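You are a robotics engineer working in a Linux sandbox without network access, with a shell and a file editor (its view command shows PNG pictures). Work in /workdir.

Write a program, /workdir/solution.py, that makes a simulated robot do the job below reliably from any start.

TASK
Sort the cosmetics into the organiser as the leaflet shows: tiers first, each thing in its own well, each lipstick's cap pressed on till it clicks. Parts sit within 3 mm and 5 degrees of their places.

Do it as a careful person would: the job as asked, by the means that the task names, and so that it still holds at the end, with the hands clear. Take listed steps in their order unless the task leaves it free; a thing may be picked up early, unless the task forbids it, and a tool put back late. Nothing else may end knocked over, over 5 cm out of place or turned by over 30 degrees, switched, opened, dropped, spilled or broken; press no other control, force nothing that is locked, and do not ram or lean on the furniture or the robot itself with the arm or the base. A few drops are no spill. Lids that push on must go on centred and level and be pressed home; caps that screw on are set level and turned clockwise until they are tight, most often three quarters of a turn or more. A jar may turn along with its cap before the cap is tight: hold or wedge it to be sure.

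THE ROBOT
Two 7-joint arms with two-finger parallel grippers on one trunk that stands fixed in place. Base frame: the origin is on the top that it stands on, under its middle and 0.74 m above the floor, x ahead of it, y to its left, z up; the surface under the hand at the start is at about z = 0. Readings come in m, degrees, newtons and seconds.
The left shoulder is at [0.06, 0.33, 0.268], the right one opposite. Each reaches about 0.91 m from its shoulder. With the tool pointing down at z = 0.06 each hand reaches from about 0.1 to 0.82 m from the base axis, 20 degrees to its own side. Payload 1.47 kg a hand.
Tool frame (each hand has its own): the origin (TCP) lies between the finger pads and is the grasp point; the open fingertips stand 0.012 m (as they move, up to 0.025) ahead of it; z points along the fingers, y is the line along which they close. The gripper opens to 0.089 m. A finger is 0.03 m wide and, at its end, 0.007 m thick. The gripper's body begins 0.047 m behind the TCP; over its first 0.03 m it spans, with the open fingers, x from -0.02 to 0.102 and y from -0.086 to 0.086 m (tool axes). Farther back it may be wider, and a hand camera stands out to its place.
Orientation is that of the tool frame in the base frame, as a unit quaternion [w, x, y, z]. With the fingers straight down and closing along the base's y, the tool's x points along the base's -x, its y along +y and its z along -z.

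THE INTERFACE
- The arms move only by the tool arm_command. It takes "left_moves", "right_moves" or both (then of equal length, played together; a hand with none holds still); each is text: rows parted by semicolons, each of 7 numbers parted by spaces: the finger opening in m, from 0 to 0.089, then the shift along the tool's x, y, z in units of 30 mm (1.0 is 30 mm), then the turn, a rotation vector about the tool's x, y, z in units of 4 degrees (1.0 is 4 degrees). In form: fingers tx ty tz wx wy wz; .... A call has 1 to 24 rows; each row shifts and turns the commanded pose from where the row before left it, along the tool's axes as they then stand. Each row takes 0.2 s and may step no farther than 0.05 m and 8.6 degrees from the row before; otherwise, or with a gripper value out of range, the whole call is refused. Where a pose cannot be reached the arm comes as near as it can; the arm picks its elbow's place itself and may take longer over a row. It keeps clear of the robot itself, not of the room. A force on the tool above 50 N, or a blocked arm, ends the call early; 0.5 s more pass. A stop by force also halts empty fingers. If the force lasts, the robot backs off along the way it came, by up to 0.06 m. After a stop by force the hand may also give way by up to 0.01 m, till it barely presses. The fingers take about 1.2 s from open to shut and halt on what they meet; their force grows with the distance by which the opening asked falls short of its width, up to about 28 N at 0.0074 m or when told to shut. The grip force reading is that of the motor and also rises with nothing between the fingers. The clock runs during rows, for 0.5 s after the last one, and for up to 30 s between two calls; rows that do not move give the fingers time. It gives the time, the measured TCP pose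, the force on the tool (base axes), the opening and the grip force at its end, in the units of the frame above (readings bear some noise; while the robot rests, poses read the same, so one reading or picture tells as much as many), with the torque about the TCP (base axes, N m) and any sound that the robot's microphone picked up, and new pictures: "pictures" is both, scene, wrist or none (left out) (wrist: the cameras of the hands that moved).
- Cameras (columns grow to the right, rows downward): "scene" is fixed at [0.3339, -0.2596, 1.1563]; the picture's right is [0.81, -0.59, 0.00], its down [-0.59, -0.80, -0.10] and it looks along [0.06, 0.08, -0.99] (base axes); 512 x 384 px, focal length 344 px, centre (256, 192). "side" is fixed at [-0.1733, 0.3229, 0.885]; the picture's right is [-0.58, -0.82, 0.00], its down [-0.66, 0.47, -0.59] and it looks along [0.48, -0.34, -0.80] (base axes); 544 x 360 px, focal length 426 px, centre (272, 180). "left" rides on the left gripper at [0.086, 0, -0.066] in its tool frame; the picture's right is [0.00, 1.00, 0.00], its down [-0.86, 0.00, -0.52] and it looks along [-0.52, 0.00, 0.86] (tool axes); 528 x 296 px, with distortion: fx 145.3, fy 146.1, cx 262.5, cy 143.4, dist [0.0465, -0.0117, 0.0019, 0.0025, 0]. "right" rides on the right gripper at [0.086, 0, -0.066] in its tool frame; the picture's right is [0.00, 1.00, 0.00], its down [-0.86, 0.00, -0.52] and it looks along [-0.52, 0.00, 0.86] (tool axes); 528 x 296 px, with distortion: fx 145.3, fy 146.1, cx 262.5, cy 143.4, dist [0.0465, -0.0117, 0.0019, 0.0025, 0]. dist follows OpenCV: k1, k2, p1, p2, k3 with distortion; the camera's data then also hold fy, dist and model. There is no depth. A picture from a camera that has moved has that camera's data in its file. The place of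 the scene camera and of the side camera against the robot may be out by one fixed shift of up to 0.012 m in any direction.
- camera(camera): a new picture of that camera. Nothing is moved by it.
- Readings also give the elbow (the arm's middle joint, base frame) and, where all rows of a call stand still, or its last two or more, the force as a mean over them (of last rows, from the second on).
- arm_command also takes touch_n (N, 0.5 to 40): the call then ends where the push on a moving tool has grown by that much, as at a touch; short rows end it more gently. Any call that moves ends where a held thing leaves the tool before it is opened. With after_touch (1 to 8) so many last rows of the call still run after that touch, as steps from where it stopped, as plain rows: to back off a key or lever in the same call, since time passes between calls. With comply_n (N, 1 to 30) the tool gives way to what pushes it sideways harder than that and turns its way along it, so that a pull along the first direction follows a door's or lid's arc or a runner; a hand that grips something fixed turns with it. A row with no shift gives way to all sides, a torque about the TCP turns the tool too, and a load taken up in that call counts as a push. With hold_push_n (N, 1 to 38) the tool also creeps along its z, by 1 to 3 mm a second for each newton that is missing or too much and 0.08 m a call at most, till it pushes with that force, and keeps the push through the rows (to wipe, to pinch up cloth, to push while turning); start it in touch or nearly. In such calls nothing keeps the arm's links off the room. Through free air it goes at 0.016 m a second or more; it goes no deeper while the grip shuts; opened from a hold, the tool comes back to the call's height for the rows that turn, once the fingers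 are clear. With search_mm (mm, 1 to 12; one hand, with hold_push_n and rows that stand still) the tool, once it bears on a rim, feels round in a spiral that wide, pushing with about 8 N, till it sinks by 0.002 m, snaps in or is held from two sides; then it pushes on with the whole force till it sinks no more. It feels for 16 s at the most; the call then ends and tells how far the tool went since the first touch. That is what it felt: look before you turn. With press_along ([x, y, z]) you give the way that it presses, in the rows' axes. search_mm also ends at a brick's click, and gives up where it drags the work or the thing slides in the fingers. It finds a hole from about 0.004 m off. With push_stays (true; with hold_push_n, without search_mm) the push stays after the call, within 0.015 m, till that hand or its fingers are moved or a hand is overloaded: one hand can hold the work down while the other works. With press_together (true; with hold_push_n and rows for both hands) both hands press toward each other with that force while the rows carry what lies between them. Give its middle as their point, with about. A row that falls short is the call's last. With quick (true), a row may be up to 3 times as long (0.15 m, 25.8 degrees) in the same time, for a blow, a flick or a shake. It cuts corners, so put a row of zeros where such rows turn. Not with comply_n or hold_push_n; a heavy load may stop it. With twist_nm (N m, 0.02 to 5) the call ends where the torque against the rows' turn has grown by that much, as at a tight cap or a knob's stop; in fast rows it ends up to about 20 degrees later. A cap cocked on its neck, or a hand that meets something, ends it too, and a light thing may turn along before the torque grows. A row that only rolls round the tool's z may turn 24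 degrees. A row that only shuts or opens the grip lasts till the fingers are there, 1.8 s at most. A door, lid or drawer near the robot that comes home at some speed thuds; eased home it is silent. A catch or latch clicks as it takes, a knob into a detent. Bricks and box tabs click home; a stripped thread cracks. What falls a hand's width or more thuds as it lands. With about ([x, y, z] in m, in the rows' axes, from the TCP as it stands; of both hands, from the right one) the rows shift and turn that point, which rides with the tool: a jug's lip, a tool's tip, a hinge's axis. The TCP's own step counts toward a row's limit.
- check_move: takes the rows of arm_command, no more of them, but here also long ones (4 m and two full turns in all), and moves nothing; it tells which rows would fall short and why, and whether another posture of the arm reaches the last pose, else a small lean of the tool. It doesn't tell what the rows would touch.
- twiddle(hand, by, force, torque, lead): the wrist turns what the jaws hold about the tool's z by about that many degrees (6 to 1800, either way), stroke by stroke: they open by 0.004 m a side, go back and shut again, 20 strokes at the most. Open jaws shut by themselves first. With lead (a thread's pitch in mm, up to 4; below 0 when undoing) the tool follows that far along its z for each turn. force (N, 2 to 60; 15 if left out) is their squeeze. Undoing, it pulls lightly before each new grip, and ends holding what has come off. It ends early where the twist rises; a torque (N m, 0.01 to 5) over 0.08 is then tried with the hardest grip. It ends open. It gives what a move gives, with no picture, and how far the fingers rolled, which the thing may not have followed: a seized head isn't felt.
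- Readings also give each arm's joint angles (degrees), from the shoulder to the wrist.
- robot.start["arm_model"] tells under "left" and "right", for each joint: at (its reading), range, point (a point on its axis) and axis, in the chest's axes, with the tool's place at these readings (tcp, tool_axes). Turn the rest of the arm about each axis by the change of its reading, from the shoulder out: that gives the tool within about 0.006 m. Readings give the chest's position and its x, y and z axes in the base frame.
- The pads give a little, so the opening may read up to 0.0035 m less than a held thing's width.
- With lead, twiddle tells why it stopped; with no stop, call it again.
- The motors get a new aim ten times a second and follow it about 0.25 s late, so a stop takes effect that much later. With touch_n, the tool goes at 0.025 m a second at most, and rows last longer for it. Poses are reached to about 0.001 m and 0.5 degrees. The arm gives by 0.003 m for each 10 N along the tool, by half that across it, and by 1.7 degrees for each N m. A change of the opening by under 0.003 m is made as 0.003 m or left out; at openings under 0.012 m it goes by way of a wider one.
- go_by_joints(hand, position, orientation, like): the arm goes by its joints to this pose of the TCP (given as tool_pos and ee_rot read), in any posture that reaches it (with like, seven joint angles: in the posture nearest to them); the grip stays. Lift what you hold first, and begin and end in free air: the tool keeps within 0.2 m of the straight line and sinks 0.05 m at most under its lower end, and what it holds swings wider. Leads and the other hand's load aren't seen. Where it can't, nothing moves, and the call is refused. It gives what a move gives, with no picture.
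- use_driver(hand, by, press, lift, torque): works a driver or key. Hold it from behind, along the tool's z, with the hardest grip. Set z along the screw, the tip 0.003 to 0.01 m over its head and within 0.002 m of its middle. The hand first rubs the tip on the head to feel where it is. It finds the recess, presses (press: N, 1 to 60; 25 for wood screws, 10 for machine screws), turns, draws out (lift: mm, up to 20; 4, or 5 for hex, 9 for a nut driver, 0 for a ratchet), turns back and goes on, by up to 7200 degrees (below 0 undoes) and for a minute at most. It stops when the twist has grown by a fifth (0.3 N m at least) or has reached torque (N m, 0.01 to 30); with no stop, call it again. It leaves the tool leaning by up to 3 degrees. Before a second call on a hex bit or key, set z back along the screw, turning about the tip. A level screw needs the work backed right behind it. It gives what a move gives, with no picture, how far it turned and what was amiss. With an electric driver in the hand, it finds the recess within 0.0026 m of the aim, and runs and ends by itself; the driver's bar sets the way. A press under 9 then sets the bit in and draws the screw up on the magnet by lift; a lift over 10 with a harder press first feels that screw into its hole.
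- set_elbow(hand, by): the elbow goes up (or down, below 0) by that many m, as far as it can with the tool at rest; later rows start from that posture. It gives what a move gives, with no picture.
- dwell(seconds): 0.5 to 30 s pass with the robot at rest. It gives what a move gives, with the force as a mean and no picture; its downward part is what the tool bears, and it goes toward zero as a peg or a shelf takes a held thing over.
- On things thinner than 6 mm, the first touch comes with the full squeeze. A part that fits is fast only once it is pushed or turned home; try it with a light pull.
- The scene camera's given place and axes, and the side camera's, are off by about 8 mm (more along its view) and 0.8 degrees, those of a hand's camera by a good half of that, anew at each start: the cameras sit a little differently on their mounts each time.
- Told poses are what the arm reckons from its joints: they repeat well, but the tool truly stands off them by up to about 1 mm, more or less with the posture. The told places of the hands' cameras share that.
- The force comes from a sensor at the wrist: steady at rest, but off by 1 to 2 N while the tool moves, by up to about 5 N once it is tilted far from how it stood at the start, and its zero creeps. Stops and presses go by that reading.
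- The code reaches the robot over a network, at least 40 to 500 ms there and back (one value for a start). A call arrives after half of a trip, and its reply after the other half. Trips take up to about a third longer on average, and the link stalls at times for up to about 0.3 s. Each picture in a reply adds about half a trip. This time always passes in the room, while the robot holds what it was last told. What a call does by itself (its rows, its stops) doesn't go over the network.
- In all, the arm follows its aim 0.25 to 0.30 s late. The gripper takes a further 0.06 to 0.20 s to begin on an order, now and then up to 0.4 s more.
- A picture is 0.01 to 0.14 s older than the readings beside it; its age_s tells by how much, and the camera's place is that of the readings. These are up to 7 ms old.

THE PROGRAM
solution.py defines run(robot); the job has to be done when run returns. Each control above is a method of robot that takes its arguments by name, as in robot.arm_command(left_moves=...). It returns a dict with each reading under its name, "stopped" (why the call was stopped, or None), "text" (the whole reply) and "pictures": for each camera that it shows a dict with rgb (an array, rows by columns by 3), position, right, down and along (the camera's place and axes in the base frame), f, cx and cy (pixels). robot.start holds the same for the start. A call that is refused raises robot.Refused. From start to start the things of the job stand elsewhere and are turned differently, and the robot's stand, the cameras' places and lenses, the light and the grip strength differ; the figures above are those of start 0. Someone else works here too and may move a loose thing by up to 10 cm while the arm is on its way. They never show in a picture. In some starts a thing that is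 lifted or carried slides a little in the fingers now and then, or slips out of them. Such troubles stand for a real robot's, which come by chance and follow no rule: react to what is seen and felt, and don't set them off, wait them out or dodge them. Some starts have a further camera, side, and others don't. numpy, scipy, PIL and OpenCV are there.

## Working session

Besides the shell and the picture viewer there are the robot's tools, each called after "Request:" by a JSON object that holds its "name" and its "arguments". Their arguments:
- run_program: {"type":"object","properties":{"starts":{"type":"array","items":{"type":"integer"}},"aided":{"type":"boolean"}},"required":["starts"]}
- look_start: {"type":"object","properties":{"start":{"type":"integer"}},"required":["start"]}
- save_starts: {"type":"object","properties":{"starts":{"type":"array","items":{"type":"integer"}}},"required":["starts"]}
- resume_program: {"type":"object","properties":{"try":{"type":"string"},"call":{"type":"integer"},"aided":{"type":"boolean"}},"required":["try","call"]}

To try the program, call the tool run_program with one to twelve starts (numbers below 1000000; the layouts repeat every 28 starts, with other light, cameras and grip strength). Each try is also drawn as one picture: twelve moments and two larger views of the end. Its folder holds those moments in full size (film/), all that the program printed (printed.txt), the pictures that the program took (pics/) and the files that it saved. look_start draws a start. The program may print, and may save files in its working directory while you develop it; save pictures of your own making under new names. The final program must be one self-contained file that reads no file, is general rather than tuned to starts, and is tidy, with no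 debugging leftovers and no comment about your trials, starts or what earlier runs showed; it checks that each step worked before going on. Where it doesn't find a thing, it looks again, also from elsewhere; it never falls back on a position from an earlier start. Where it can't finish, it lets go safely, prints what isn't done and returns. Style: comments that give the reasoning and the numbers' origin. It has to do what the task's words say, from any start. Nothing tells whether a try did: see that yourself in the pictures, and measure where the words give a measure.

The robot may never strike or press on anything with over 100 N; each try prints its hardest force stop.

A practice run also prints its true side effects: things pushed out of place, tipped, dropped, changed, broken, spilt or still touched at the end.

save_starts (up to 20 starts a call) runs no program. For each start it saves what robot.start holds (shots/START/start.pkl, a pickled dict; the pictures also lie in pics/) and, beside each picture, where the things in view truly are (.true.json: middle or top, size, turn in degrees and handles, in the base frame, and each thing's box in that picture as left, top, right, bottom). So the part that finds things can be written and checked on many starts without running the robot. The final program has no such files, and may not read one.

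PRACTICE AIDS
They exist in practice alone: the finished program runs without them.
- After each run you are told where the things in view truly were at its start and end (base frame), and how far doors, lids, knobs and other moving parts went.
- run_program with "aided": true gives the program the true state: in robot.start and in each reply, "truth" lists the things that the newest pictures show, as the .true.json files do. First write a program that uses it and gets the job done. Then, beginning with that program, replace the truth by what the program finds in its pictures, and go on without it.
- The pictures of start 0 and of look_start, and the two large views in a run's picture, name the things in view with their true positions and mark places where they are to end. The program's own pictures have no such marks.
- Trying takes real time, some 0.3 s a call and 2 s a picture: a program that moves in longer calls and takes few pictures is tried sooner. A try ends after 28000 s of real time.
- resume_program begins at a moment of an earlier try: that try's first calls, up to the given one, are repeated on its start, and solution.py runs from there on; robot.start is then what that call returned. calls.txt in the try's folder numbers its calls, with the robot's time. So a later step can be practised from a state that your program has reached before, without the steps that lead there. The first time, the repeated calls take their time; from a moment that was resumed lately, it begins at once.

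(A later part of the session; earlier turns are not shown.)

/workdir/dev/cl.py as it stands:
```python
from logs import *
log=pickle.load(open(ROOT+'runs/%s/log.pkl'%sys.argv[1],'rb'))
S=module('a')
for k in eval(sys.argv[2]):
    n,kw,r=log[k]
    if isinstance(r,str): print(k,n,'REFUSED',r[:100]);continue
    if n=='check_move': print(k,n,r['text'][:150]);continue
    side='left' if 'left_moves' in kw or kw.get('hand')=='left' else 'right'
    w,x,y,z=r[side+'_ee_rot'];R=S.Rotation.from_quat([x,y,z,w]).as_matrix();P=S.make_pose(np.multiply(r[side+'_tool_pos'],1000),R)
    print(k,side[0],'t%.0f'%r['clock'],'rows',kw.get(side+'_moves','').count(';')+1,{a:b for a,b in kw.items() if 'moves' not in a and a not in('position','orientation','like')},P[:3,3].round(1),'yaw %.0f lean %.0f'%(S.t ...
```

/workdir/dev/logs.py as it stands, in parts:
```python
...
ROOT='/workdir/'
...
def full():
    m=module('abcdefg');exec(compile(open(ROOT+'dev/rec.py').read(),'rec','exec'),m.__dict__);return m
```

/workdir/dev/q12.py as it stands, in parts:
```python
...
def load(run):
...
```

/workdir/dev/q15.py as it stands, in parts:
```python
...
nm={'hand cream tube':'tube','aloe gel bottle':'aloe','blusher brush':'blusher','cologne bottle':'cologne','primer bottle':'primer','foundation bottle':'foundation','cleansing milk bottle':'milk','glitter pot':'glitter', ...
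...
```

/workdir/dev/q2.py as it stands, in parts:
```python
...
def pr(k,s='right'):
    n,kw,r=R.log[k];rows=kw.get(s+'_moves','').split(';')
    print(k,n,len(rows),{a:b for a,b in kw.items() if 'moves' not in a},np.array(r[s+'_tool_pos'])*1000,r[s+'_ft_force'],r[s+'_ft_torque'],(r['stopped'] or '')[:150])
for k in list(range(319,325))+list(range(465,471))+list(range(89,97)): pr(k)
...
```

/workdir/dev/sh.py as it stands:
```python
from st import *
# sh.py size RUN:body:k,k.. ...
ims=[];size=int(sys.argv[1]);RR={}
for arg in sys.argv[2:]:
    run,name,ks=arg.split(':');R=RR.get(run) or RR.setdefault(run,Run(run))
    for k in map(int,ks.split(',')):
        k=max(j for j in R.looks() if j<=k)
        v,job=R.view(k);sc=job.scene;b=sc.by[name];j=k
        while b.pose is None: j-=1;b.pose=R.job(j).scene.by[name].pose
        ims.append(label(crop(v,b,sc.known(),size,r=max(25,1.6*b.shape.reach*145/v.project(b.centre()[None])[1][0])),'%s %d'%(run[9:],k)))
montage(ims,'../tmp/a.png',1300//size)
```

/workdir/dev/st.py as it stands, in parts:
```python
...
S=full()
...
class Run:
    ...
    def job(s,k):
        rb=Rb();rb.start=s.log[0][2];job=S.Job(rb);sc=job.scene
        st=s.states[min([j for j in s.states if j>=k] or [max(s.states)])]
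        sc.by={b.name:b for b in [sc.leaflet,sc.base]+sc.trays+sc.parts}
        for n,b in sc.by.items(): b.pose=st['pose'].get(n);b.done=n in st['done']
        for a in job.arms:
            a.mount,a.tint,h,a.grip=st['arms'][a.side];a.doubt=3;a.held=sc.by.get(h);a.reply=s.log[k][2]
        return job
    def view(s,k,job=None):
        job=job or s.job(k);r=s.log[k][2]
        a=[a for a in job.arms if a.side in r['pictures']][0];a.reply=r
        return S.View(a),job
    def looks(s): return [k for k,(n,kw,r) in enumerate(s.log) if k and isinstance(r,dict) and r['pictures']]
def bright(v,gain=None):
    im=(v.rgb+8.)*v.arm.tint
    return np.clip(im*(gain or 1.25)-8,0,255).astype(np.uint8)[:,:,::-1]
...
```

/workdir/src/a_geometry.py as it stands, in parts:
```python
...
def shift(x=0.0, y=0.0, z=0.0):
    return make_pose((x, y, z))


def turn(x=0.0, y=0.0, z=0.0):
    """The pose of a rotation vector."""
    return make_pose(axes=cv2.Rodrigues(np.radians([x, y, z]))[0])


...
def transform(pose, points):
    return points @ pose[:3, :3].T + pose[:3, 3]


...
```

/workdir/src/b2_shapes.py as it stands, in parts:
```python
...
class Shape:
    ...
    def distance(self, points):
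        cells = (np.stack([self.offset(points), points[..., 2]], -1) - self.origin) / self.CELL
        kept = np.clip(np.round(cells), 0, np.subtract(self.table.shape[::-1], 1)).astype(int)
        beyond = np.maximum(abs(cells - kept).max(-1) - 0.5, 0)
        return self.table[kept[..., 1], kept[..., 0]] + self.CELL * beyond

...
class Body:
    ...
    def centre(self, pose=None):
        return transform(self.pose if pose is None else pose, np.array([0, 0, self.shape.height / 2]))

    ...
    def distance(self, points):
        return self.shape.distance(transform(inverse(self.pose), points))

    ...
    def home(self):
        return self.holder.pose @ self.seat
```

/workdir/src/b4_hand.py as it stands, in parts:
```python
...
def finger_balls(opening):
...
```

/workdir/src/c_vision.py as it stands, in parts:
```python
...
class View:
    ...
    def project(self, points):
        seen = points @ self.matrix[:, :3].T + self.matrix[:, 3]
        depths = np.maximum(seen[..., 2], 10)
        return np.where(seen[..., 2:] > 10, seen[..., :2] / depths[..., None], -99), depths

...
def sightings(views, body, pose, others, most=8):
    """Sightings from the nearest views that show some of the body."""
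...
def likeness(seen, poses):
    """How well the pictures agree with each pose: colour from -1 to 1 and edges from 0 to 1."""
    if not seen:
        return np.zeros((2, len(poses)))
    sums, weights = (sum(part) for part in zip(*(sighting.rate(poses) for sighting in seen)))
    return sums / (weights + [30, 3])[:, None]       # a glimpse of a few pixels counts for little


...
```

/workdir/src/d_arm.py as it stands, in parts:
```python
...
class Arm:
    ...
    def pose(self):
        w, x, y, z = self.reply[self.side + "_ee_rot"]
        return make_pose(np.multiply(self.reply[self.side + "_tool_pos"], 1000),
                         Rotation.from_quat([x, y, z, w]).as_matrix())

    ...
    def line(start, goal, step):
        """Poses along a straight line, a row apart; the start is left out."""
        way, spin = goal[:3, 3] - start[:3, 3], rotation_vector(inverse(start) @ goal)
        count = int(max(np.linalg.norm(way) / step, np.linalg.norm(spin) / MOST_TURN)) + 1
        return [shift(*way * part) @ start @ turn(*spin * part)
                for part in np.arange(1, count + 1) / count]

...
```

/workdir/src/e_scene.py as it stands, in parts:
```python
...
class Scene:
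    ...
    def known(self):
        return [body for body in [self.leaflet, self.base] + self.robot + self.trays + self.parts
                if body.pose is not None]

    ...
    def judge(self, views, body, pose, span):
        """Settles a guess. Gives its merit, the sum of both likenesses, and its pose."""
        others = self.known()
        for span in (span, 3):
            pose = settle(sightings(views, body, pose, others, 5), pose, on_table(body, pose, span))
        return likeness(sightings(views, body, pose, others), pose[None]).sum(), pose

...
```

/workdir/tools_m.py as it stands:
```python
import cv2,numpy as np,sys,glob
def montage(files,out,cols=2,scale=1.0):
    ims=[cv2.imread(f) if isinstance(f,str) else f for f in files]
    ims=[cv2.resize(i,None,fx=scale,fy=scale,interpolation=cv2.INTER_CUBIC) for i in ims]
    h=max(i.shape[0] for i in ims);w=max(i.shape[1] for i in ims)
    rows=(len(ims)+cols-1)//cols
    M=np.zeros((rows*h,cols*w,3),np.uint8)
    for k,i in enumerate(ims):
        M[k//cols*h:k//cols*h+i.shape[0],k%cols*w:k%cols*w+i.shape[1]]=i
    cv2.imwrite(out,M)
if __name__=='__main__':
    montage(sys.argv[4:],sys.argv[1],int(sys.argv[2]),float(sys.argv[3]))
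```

View /workdir/tmp/a.png

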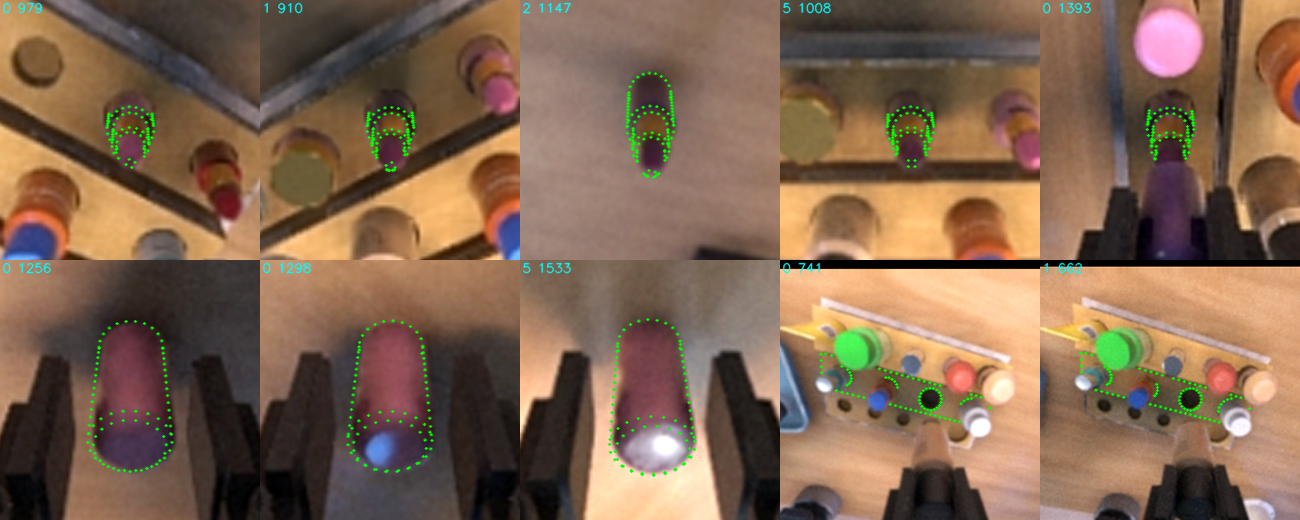

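```bash
cd /workdir/dev; export OMP_NUM_THREADS=1; cat > q16.py <<'E'
from st import *
import re
rng=np.random.default_rng(0);out=[]
for run in sys.argv[2:]:
    R=Run(run);looks=R.looks()
    for l in open(ROOT+'runs/%s/notes.txt'%run):
        m=re.match(r'(\d+) confirm ([a-z ]+?) (-?[\d.]+) (-?[\d.]+)',l)
        if not m or not float(m[4]) or int(m[1]) not in looks: continue
        k=int(m[1]);v,job=R.view(k);sc=job.scene;b=sc.by[m[2]];j=k
        while b.pose is None: j-=1;b.pose=R.job(j).scene.by[m[2]].pose
        def ev(b,P,span,tag):
            s=S.sightings([v],b,P,sc.known())
            if not s or len(s[0].points)<15: return
            _,p=sc.judge([v],b,P,span);c,e=S.likeness(S.sightings([v],b,p,sc.known()),p[None]).ravel()
            out.append((tag,b.name,run,k,c,e))
        ev(b,b.pose,3,'pos')
        if b.shape.round and not b.done and not any(a.held for a in job.arms) and b.pose[2,3]<15:
            for t in range(10):
                d=S.turn(z=rng.uniform(0,360))[:3,0]*rng.uniform(35,70);P=S.shift(*d)@b.pose
                if all(o.distance(b.centre(P)[None]*[1,1,0]+[0,0,10])[0]>20 for o in sc.known() if o not in sc.trays): ev(b,P,7,'neg');break
        if b in sc.tiers and b.done:
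            for o in [o for o in sc.cosmetics if o.holder is b and not o.done and o.pose is not None and o.pose[2,3]<10][:1]: ev(o,o.home(),6,'well')
pickle.dump(out,open(sys.argv[1],'wb'))
E
(python3 q16.py ../tmp/e1.pkl 017_start0 017_start2 & python3 q16.py ../tmp/e2.pkl 017_start1 017_start5; wait); cat > q17.py <<'E'
from logs import *
import matplotlib
E
python3 - <<'E'
import pickle,numpy as np,cv2
O=pickle.load(open('../tmp/e1.pkl','rb'))+pickle.load(open('../tmp/e2.pkl','rb'))
im=np.full((420,840,3),255,np.uint8)
for e in np.arange(0,1.01,.2): cv2.line(im,(0,int(410-400*e)),(840,int(410-400*e)),(220,220,220));cv2.putText(im,'%.1f'%e,(0,int(410-400*e)),0,.4,(0,0,0))
for c in np.arange(-1,1.01,.25): cv2.line(im,(int(420+400*c),0),(int(420+400*c),420),(220,220,220) if abs(c)>.01 else (0,0,0))
for t,n,r,k,c,e in O:
    col={'pos':(0,150,0),'neg':(0,0,255),'well':(255,0,255)}[t]
    if t=='pos' and ('tier' in n or n=='base'): col=(255,120,0)
    cv2.circle(im,(int(420+400*c),int(410-400*e)),2,col,-1)
cv2.imwrite('../tmp/a.png',im);print(len(O))
E
```

```text
892
```

View /workdir/tmp/a.png

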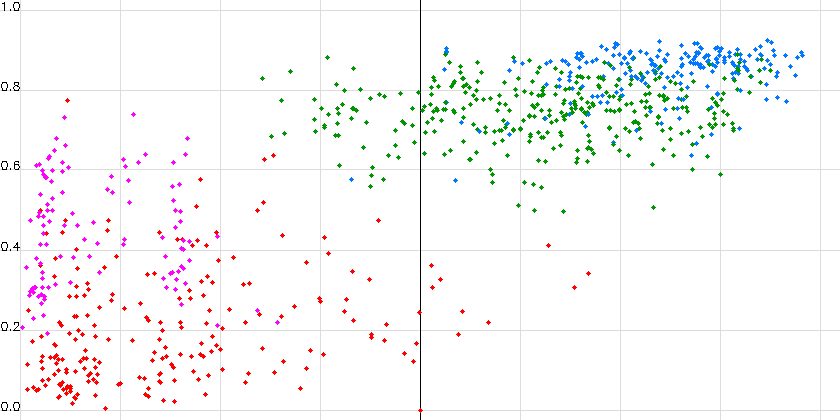

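```bash
cd /workdir/dev; export OMP_NUM_THREADS=1; cat > mv.py <<'E'
from q15 import *
for run in sys.argv[1:]:
    log=pickle.load(open(ROOT+'runs/%s/log.pkl'%run,'rb'));last={}
    N=[l.split() for l in open(ROOT+'runs/%s/notes.txt'%run)]
    first={}
    for w in N:
        if w[1]=='width': first.setdefault(w[2] if w[3] not in('tier',) else w[2]+' tier',int(w[0]))
    for k,(n,kw,r) in enumerate(log):
        if not isinstance(r,dict): continue
        for t in r.get('truth') or []:
            name=nm.get(t['name'],t['name']);c=np.multiply(t['centre'],1000)
            if name=='lipstick' or k>=first.get(name,1e9): continue
            if name in last and np.linalg.norm(c-last[name][1])>1.5: print(run,name,'between',last[name][0],k,c-last[name][1],t['yaw']-last[name][2],'picked',first.get(name))
            last[name]=(k,c,t['yaw'])
E
python3 mv.py 017_start0 017_start1 017_start2 017_start5; grep -h 'TROUBLE.*shifted' ../runs/017*/notes.txt; grep -h -E 'PLAN home (cologne|wax)' ../runs/017*/notes.txt; python3 cl.py 017_start0 '[607,608,609]' 20;python3 cl.py 017_start1 '[798,799,800]' 20; python3 sh.py 325 017_start0:cologne:603,612 017_start1:wax:794 017_start2:wax:919
```

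```text
017_start2 low tier between 80 81 [-99. -11.   0.] 2.0 picked 112
582 PLAN home cologne left .56 [.00 -.00 78.1] -1.00 -225 -.00
628 PLAN home cologne left .00 [.00 -.00 78.1] -1.00 -255 .00
850 PLAN home wax left 6.7 [-.00 -.00 46.3] -1.00 90.0 .00
888 PLAN home wax left 6.1 [-.00 -7.5 49.9] -.95 90.0 .00
893 PLAN home wax left 9.0 [-.00 -7.5 49.9] -.95 -90.0 .00
898 PLAN home wax left 10.1 [-3.8 -6.5 49.9] -.95 90.0 30.0
904 PLAN home wax left 10.3 [-6.5 -3.8 49.9] -.95 90.0 60.0
553 PLAN home cologne left 1.64 [.00 -.00 78.1] -1.00 -240 -.00
764 PLAN home wax right 7.3 [-.00 -.00 46.3] -1.00 90.0 -.00
774 PLAN home wax right 8.3 [.00 7.5 49.9] -.95 90.0 -.00
585 PLAN home cologne left .06 [-.00 -.00 78.1] -1.00 75.0 -.00
891 PLAN home wax right 11.0 [.00 7.5 49.9] -.95 90.0 -.00
720 PLAN home cologne left .98 [-.00 .00 78.1] -1.00 -60.0 .00
875 PLAN home wax right 6.8 [-.00 -.00 46.3] -1.00 90.0 .00
607 l t1090 rows 20 {'touch_n': 5.0} [328.2 -62.7 117.2] yaw 45 lean 1 F [0.7 1.  0. ] w 17.6 stopped in row 13 (l
608 l t1092 rows 8 {'hold_push_n': 8} [328.3 -63.1 116.2] yaw 45 lean 1 F [-0.1  4.6  7.5] w 17.6 
609 l t1096 rows 20 {'hold_push_n': 8} [328.3 -63.2 116.2] yaw 45 lean 1 F [-0.2  4.3  7.4] w 17.6 
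798 r t1479 rows 17 {'touch_n': 5.0} [ 285.9 -157.1   75.3] yaw 0 lean 18 F [0.5 0.1 1.6] w 36.8 stopped in row 12 (r
799 r t1481 rows 8 {'hold_push_n': 8} [ 285.7 -157.    74.9] yaw 0 lean 18 F [-0.4 -2.1  8.1] w 36.8 
800 r t1486 rows 20 {'hold_push_n': 8} [ 285.8 -157.    74.9] yaw 0 lean 18 F [ 0.  -1.8  7.9] w 36.8 
```

View /workdir/tmp/a.png

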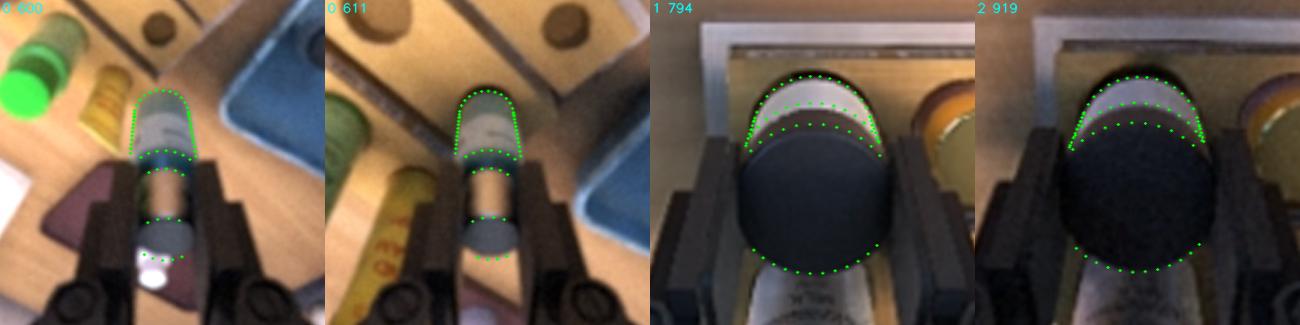

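```bash
cd /workdir/dev; export OMP_NUM_THREADS=1; cat > q18.py <<'E'
from st import *
ims=[]
for run,k0,ks in (('017_start0',603,(607,609,617)),('017_start1',794,(798,800)),('017_start2',919,(923,))):
    R=Run(run)
    for k in ks:
        kw,r=R.log[k][1:];side='left' if 'left_moves' in kw else 'right';r0=R.log[k0][2]
        F=np.subtract(r[side+'_ft_force'],r0[side+'_ft_force']);T=np.subtract(r[side+'_ft_torque'],r0[side+'_ft_torque'])
        print(run,k,F,T,'line point',np.cross(F,T)/(F@F)*1000)
    v,job=R.view(max(j for j in R.looks() if j<=k0));im=cv2.resize(bright(v,1.8),None,fx=2,fy=2,interpolation=cv2.INTER_CUBIC)
    B=S.finger_balls(v.width);px,d=v.project(S.transform(v.tool,B[:,:3]))
    for p,dd,r in zip(px,d,B[:,3]):
        if p[0]>264: cv2.circle(im,(int(p[0]*2),int(p[1]*2)),int(2*r*145/dd),(0,255,0),1)
    ims.append(im[200:,200:850])
montage(ims[:2],'../tmp/a.png',2)
E
python3 q18.py
```

```text
017_start0 607 [-0.1  1.1  0.6] [ 0.01 -0.09 -0.01] line point [27.22  3.16 -1.27]
017_start0 609 [-1.   4.4  8. ] [-0.08 -0.31  0.02] line point [30.44 -7.35  7.85]
017_start0 617 [-2.8  3.9  9.3] [-0.13 -0.14  0.03] line point [ 12.95 -10.27   8.21]
017_start1 798 [0.2 0.1 1.5] [-0.07  0.01  0.01] line point [ -6.09 -46.52   3.91]
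017_start1 800 [-0.3 -1.8  7.8] [-0.16 -0.11  0.02] line point [ 12.81 -19.35  -3.97]
017_start2 923 [-0.3 -0.4  0.5] [ 0.04 -0.04 -0.02] line point [56. 28. 56.]
```

View /workdir/tmp/a.png

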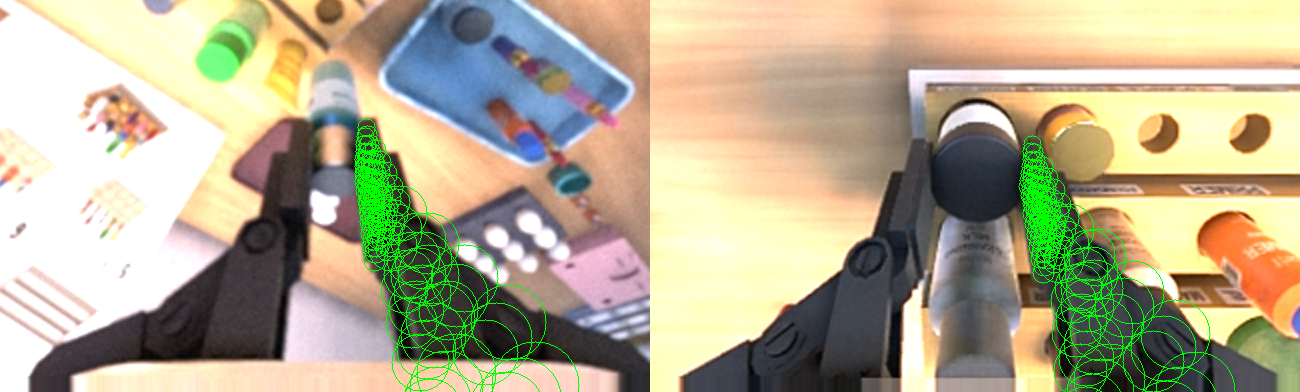

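```bash
cd /workdir; wc -l src/*; cat src/a_geometry.py src/b4_hand.py src/d_arm.py
```

```text
   89 src/a_geometry.py
   61 src/b1_paints.py
  156 src/b2_shapes.py
   84 src/b3_things.py
   35 src/b4_hand.py
  364 src/c_vision.py
  189 src/d_arm.py
  181 src/e_scene.py
  233 src/f_plan.py
  515 src/g_job.py
 1907 total
"""Sorts the cosmetics into the organiser: tiers, then the rows from the back, then the caps.

Every thing has a small model (outline and colours). The hand cameras' pictures are searched for
it by colour, and its edges then give its place to a few tenths of a millimetre. The same models
tell which way of holding a thing leaves the fingers room. Each part goes through one loop: look,
grip, look, carry, look, feel it home, let go, look.

Lengths are in mm and angles in degrees, except where the robot is spoken to. A pose is a 4 x 4
matrix in the base frame.
"""
import itertools

import cv2
import numpy as np
from scipy.spatial.transform import Rotation


# ---------------------------------------------------------------------------------------------
# Poses
# ---------------------------------------------------------------------------------------------

def make_pose(position=(0, 0, 0), axes=None):
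    pose = np.eye(4)
    pose[:3, 3] = position
    if axes is not None:
        pose[:3, :3] = axes
    return pose


def shift(x=0.0, y=0.0, z=0.0):
    return make_pose((x, y, z))


def turn(x=0.0, y=0.0, z=0.0):
    """The pose of a rotation vector."""
    return make_pose(axes=cv2.Rodrigues(np.radians([x, y, z]))[0])


def inverse(pose):
    return make_pose(-pose[:3, 3] @ pose[:3, :3], pose[:3, :3].T)


def transform(pose, points):
    return points @ pose[:3, :3].T + pose[:3, 3]


def rotation_vector(pose):
    return np.degrees(Rotation.from_matrix(pose[:3, :3]).as_rotvec())


def heading(vector):
    return np.degrees(np.arctan2(vector[1], vector[0]))


def wrap(angle):
    return (angle + 180) % 360 - 180


def unit(vectors):
    return vectors / (np.linalg.norm(vectors, axis=-1, keepdims=True) + 1e-12)


def gap(a, b):
    """How far two poses lie apart: (distance, angle)."""
    between = inverse(a) @ b
    return np.linalg.norm(between[:3, 3]), np.linalg.norm(rotation_vector(between))


def tool_pose(position, yaw, lean=0.0):
    """Fingers down. At yaw 0 the camera is on the robot's side; a lean above 0 lowers it."""
    return shift(*position) @ turn(z=yaw) @ turn(y=180 - lean)


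def tool_yaw(pose):
    return heading(pose[:3, 1]) - 90


class Trouble(Exception):
    """A step didn't work; whoever catches this looks again and tries anew."""


class Lost(Trouble):
    """A body isn't where it was thought to be."""

    def __init__(self, message, body):
        super().__init__(message)
        self.body = body


# ---------------------------------------------------------------------------------------------
# The hand, as balls (x, y, z, radius) in the tool frame
# ---------------------------------------------------------------------------------------------

WIDEST = 89.0
CAMERA = make_pose((86.45, 0, -66)) @ turn(y=-31.14) @ turn(z=90)


def fingertip(opening):
    """How far the tips stand ahead of the TCP: each finger swings on links 55 long."""
    return np.sqrt(55 ** 2 - (opening / 2 - 9) ** 2) - 29.9


def balls(start, end, radius, half_width):
    """A slab of balls between two (y, z) points, and its mirror image."""
    count = int(np.linalg.norm(np.subtract(end, start)) / (1.3 * radius)) + 2
    across = np.linspace(radius - half_width, half_width - radius, int(1.4 * half_width / radius) + 1)
    return [(x, side * y, z, radius) for y, z in np.linspace(start, end, count)
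            for x in across for side in (-1, 1)]


def finger_balls(opening):
    y, z = opening / 2, fingertip(opening)
    return np.array(balls((y + 3.5, z - 3.5), (y + 3.5, z - 38), 3.6, 15.5)      # the pad's plate
                    + balls((y + 5, z - 15), (y + 8, z - 35), 4, 15.5)           # its back
                    + balls((y + 9, z - 36), (y + 26, z - 61), 8, 16)            # the finger's root
                    + balls((y + 26, z - 61), (35, -91), 8, 16)                  # outer link
                    + balls((y + 11, z - 46), (20, -76), 7, 19))                 # inner link


HOUSING = np.array(balls((0, -67), (30, -67), 20, 20) + balls((0, -105), (15, -105), 38, 38)
                   + [(x, y, -67, 20) for x in (30, 56, 82) for y in (-32, 0, 32)]
                   + [(0, 0, z, 50) for z in (-150, -200, -250)])


# ---------------------------------------------------------------------------------------------
# Arms
# ---------------------------------------------------------------------------------------------

ROW_SHIFT, ROW_TURN, ROWS_PER_CALL = 30.0, 4.0, 24    # the units and the limit of arm_command
MOST_TURN = 7.5                                        # a row may turn by 8.6
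SPARE = np.array([15, 8, 15, 6, 15, 8, 15])            # kept free at the ends of each joint's range
FAST, CARRY, EASY, FEEL, CREEP = 42, 32, 12, 4, 1.5    # row lengths; a row takes 0.2 s
WRIST = shift(z=-250)
TOUCH = 5.0                                            # the force reads 2 N off while moving


class Arm:
    """One arm: its kinematics, its camera's calibration and what its hand holds."""

    def __init__(self, robot, side):
        self.robot, self.side = robot, side
        self.outward = 1 if side == "left" else -1
        self.reply = robot.start
        model = robot.start["arm_model"][side]
        chest = make_pose(np.multiply(robot.start["chest position"], 1000),
                          np.transpose(robot.start["chest axes"]))
        self.zero, self.limits = np.array(model["at"]), np.array(model["range"])
        self.pivots = transform(chest, np.multiply(model["point"], 1000))
        self.axes = unit(np.array(model["axis"]) @ chest[:3, :3].T)
        self.tool = chest @ make_pose(np.multiply(model["tcp"], 1000),
                                      np.transpose(model["tool_axes"]))
        self.shoulder = self.pivots[0]
        self.opening = WIDEST
        self.mount, self.tint = CAMERA, np.ones(3)    # the camera's pose on the tool, its gains
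        self.doubt = 9                                # pixels by which the mount may be out
        self.held, self.grip = None, None    # the body in the hand and its pose in the tool frame
        self.held_width = None
        self.clicks = 0                      # how many snaps the microphone has heard

    def pose(self):
        w, x, y, z = self.reply[self.side + "_ee_rot"]
        return make_pose(np.multiply(self.reply[self.side + "_tool_pos"], 1000),
                         Rotation.from_quat([x, y, z, w]).as_matrix())

    def width(self):
        return 1000 * self.reply[self.side + "_gripper_width"]

    def joints(self):
        return np.array(self.reply[self.side + "_joint angles"])

    def forward(self, joints):
        """The tool's pose, and each joint's pivot and axis, at these joint angles."""
        pose, pivots, axes = np.eye(4), [], []
        for pivot, axis, angle in zip(self.pivots, self.axes, joints - self.zero):
            pivots.append(transform(pose, pivot))
            axes.append(pose[:3, :3] @ axis)
            pose = pose @ shift(*pivot) @ turn(*(axis * angle)) @ shift(*-pivot)
        return pose @ self.tool, np.array(pivots), np.array(axes)

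    def azimuth(self, pose):
        return heading((pose @ WRIST)[:3, 3] - self.shoulder)

    def posture(self, goal):
        """Joint angles for a tool pose, or None where it is out of reach.

        The elbow is kept high, clear of all that stands on the table. It swings out only as far
        as it takes to keep the last joint off the end of its range.
        """
        joints = np.array([self.azimuth(goal) * self.axes[0, 2], -10, 0, 130, 0, 60, 0.0])
        pose, _, axes = self.forward(joints)
        roll = wrap(heading((inverse(pose) @ goal)[:3, 0]) * (axes[6] @ pose[:3, 2]))
        joints[6] = np.clip(roll, -160, 160)
        for _ in range(30):
            pose, pivots, axes = self.forward(joints)
            miss = np.r_[goal[:3, 3] - pose[:3, 3], 5 * rotation_vector(goal @ inverse(pose))]
            slopes = np.r_[np.radians(np.cross(axes, pose[:3, 3] - pivots)).T, 5 * axes.T]
            excess = joints - np.clip(joints, self.limits[:, 0] + SPARE, self.limits[:, 1] - SPARE)
            pull = np.array([0, 0, 0.004, 0, 0.002, 0, 0]) + 0.05 * (excess != 0)
            away = np.where(excess != 0, excess, joints)
            step = np.linalg.lstsq(np.r_[slopes, np.diag(pull), 0.003 * np.eye(7)],
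                                   np.r_[miss, -pull * away, np.zeros(7)], rcond=None)[0]
            joints = np.clip(joints + step * min(1, 20 / (abs(step).max() + 1e-9)),
                             self.limits[:, 0] + 5, self.limits[:, 1] - 5)
            if abs(step).max() < 0.3:
                break
        distance, angle = gap(self.forward(joints)[0], goal)
        bent = joints[3] > 50 and joints[5] > 15      # a straight elbow or wrist loses its way
        return joints if distance < 0.5 and angle < 0.2 and bent else None

    @staticmethod
    def line(start, goal, step):
        """Poses along a straight line, a row apart; the start is left out."""
        way, spin = goal[:3, 3] - start[:3, 3], rotation_vector(inverse(start) @ goal)
        count = int(max(np.linalg.norm(way) / step, np.linalg.norm(spin) / MOST_TURN)) + 1
        return [shift(*way * part) @ start @ turn(*spin * part)
                for part in np.arange(1, count + 1) / count]

    def arc(self, start, goal, joints, step):
        """Poses that swing the wrist round the shoulder, rolled as the last joint allows."""
        def polar(pose):
            lean = np.degrees(np.arcsin((turn(z=-tool_yaw(pose)) @ pose)[0, 2]))
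            return np.array([np.linalg.norm((pose @ WRIST)[:2, 3] - self.shoulder[:2]),
                             self.azimuth(pose), pose[2, 3], tool_yaw(pose), lean])

        first, change = polar(start), polar(goal) - polar(start)
        roll = (joints[6] - self.joints()[6]) * (self.axes[6] @ self.tool[:3, 2])
        change[3] = change[1] - roll + wrap(change[3] - change[1] + roll)
        sweep = np.radians(change[1]) * (first[0] + max(change[0], 0))
        swing = 250 * np.radians(abs(change[4]) + abs(change[3]) * max(
            abs(np.sin(np.radians([first[4], first[4] + change[4]])))))
        count = int(max((np.linalg.norm([change[0], sweep, change[2]]) + swing) / step,
                        np.hypot(change[3], change[4]) / MOST_TURN)) + 1
        poses = []
        for part in np.arange(1, count) / count:
            radius, azimuth, z, yaw, lean = first + part * change
            pose = tool_pose((0, 0, z), yaw, lean)
            x, y = self.shoulder[:2] + radius * turn(z=azimuth)[:2, 0] - (pose @ WRIST)[:2, 3]
            poses.append(shift(x, y) @ pose)
        return poses + self.line(poses[-1] if poses else start, goal, step)

    def rows(self, steps):
        return {self.side + "_moves": ";".join(" ".join("%.5f" % value for value in (
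            self.opening / 1000, *step[:3, 3] / ROW_SHIFT, *rotation_vector(step) / ROW_TURN))
            for step in steps)}

    def reaches(self, goal):
        """Whether the robot expects to get there in a line, from the posture that it has."""
        return "short" not in self.robot.check_move(**self.rows([inverse(self.pose()) @ goal]))["text"]

    def send(self, steps, **options):
        """One call, of steps in the tool's own frame. Returns why it was stopped, or None."""
        self.hear(self.robot.arm_command(**self.rows(steps), **options))
        return self.reply["stopped"]

    def hear(self, reply):
        self.reply = reply
        self.clicks += any(word in str(reply.get("heard")) for word in ("snap", "click"))
        if self.held:
            body = self.held
            body.pose = self.pose() @ self.grip
            if self.width() < 0.4 * self.held_width:
                self.held = None
                raise Lost("the %s has slipped out of the fingers" % body.name, body)

    def follow(self, poses, **options):
        """Steps are reckoned from the measured pose, which takes out the arm's slack."""
        for first in range(0, len(poses), ROWS_PER_CALL):
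            part = [self.pose()] + poses[first:first + ROWS_PER_CALL]
            distance, angle = gap(*part[:2])
            if distance > 49 or angle > 8.5:
                return "it fell short"
            if self.send([inverse(a) @ b for a, b in zip(part, part[1:])], **options):
                return self.reply["stopped"]
        return None

    def move(self, goal, step, **options):
        return self.follow(self.line(self.pose(), goal, step), **options)

    def feel(self, goal, step=FEEL):
        """Moves gently. Tells whether the hand met something on the way."""
        return bool(self.move(goal, step, touch_n=TOUCH))

    def lift(self, height):
        self.move(shift(z=height) @ self.pose(), EASY)

    def by_joints(self, goal, joints):
        x, y, z, w = Rotation.from_matrix(goal[:3, :3]).as_quat().tolist()
        try:
            self.hear(self.robot.go_by_joints(
                hand=self.side, position=(goal[:3, 3] / 1000).tolist(), orientation=[w, x, y, z],
                like=joints.tolist()))
        except self.robot.Refused as refusal:
            raise Trouble("the %s arm can't get there: %s" % (self.side, refusal))

    def align(self, goal):
        for _ in range(3):
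            distance, angle = gap(self.pose(), goal)
            if distance < 0.3 and angle < 0.17 or self.feel(goal):
                break

    def stay(self, rows, **options):
        return self.send([np.eye(4)] * rows, **options)

    def fingers(self, opening):
        """A row that only works the grip lasts till the fingers are there."""
        if abs(min(opening, WIDEST) - self.opening) > 0.5:
            self.opening = min(opening, WIDEST)
            self.stay(3)

    def look(self):
        self.stay(1, pictures="wrist")
        return View(self)
```

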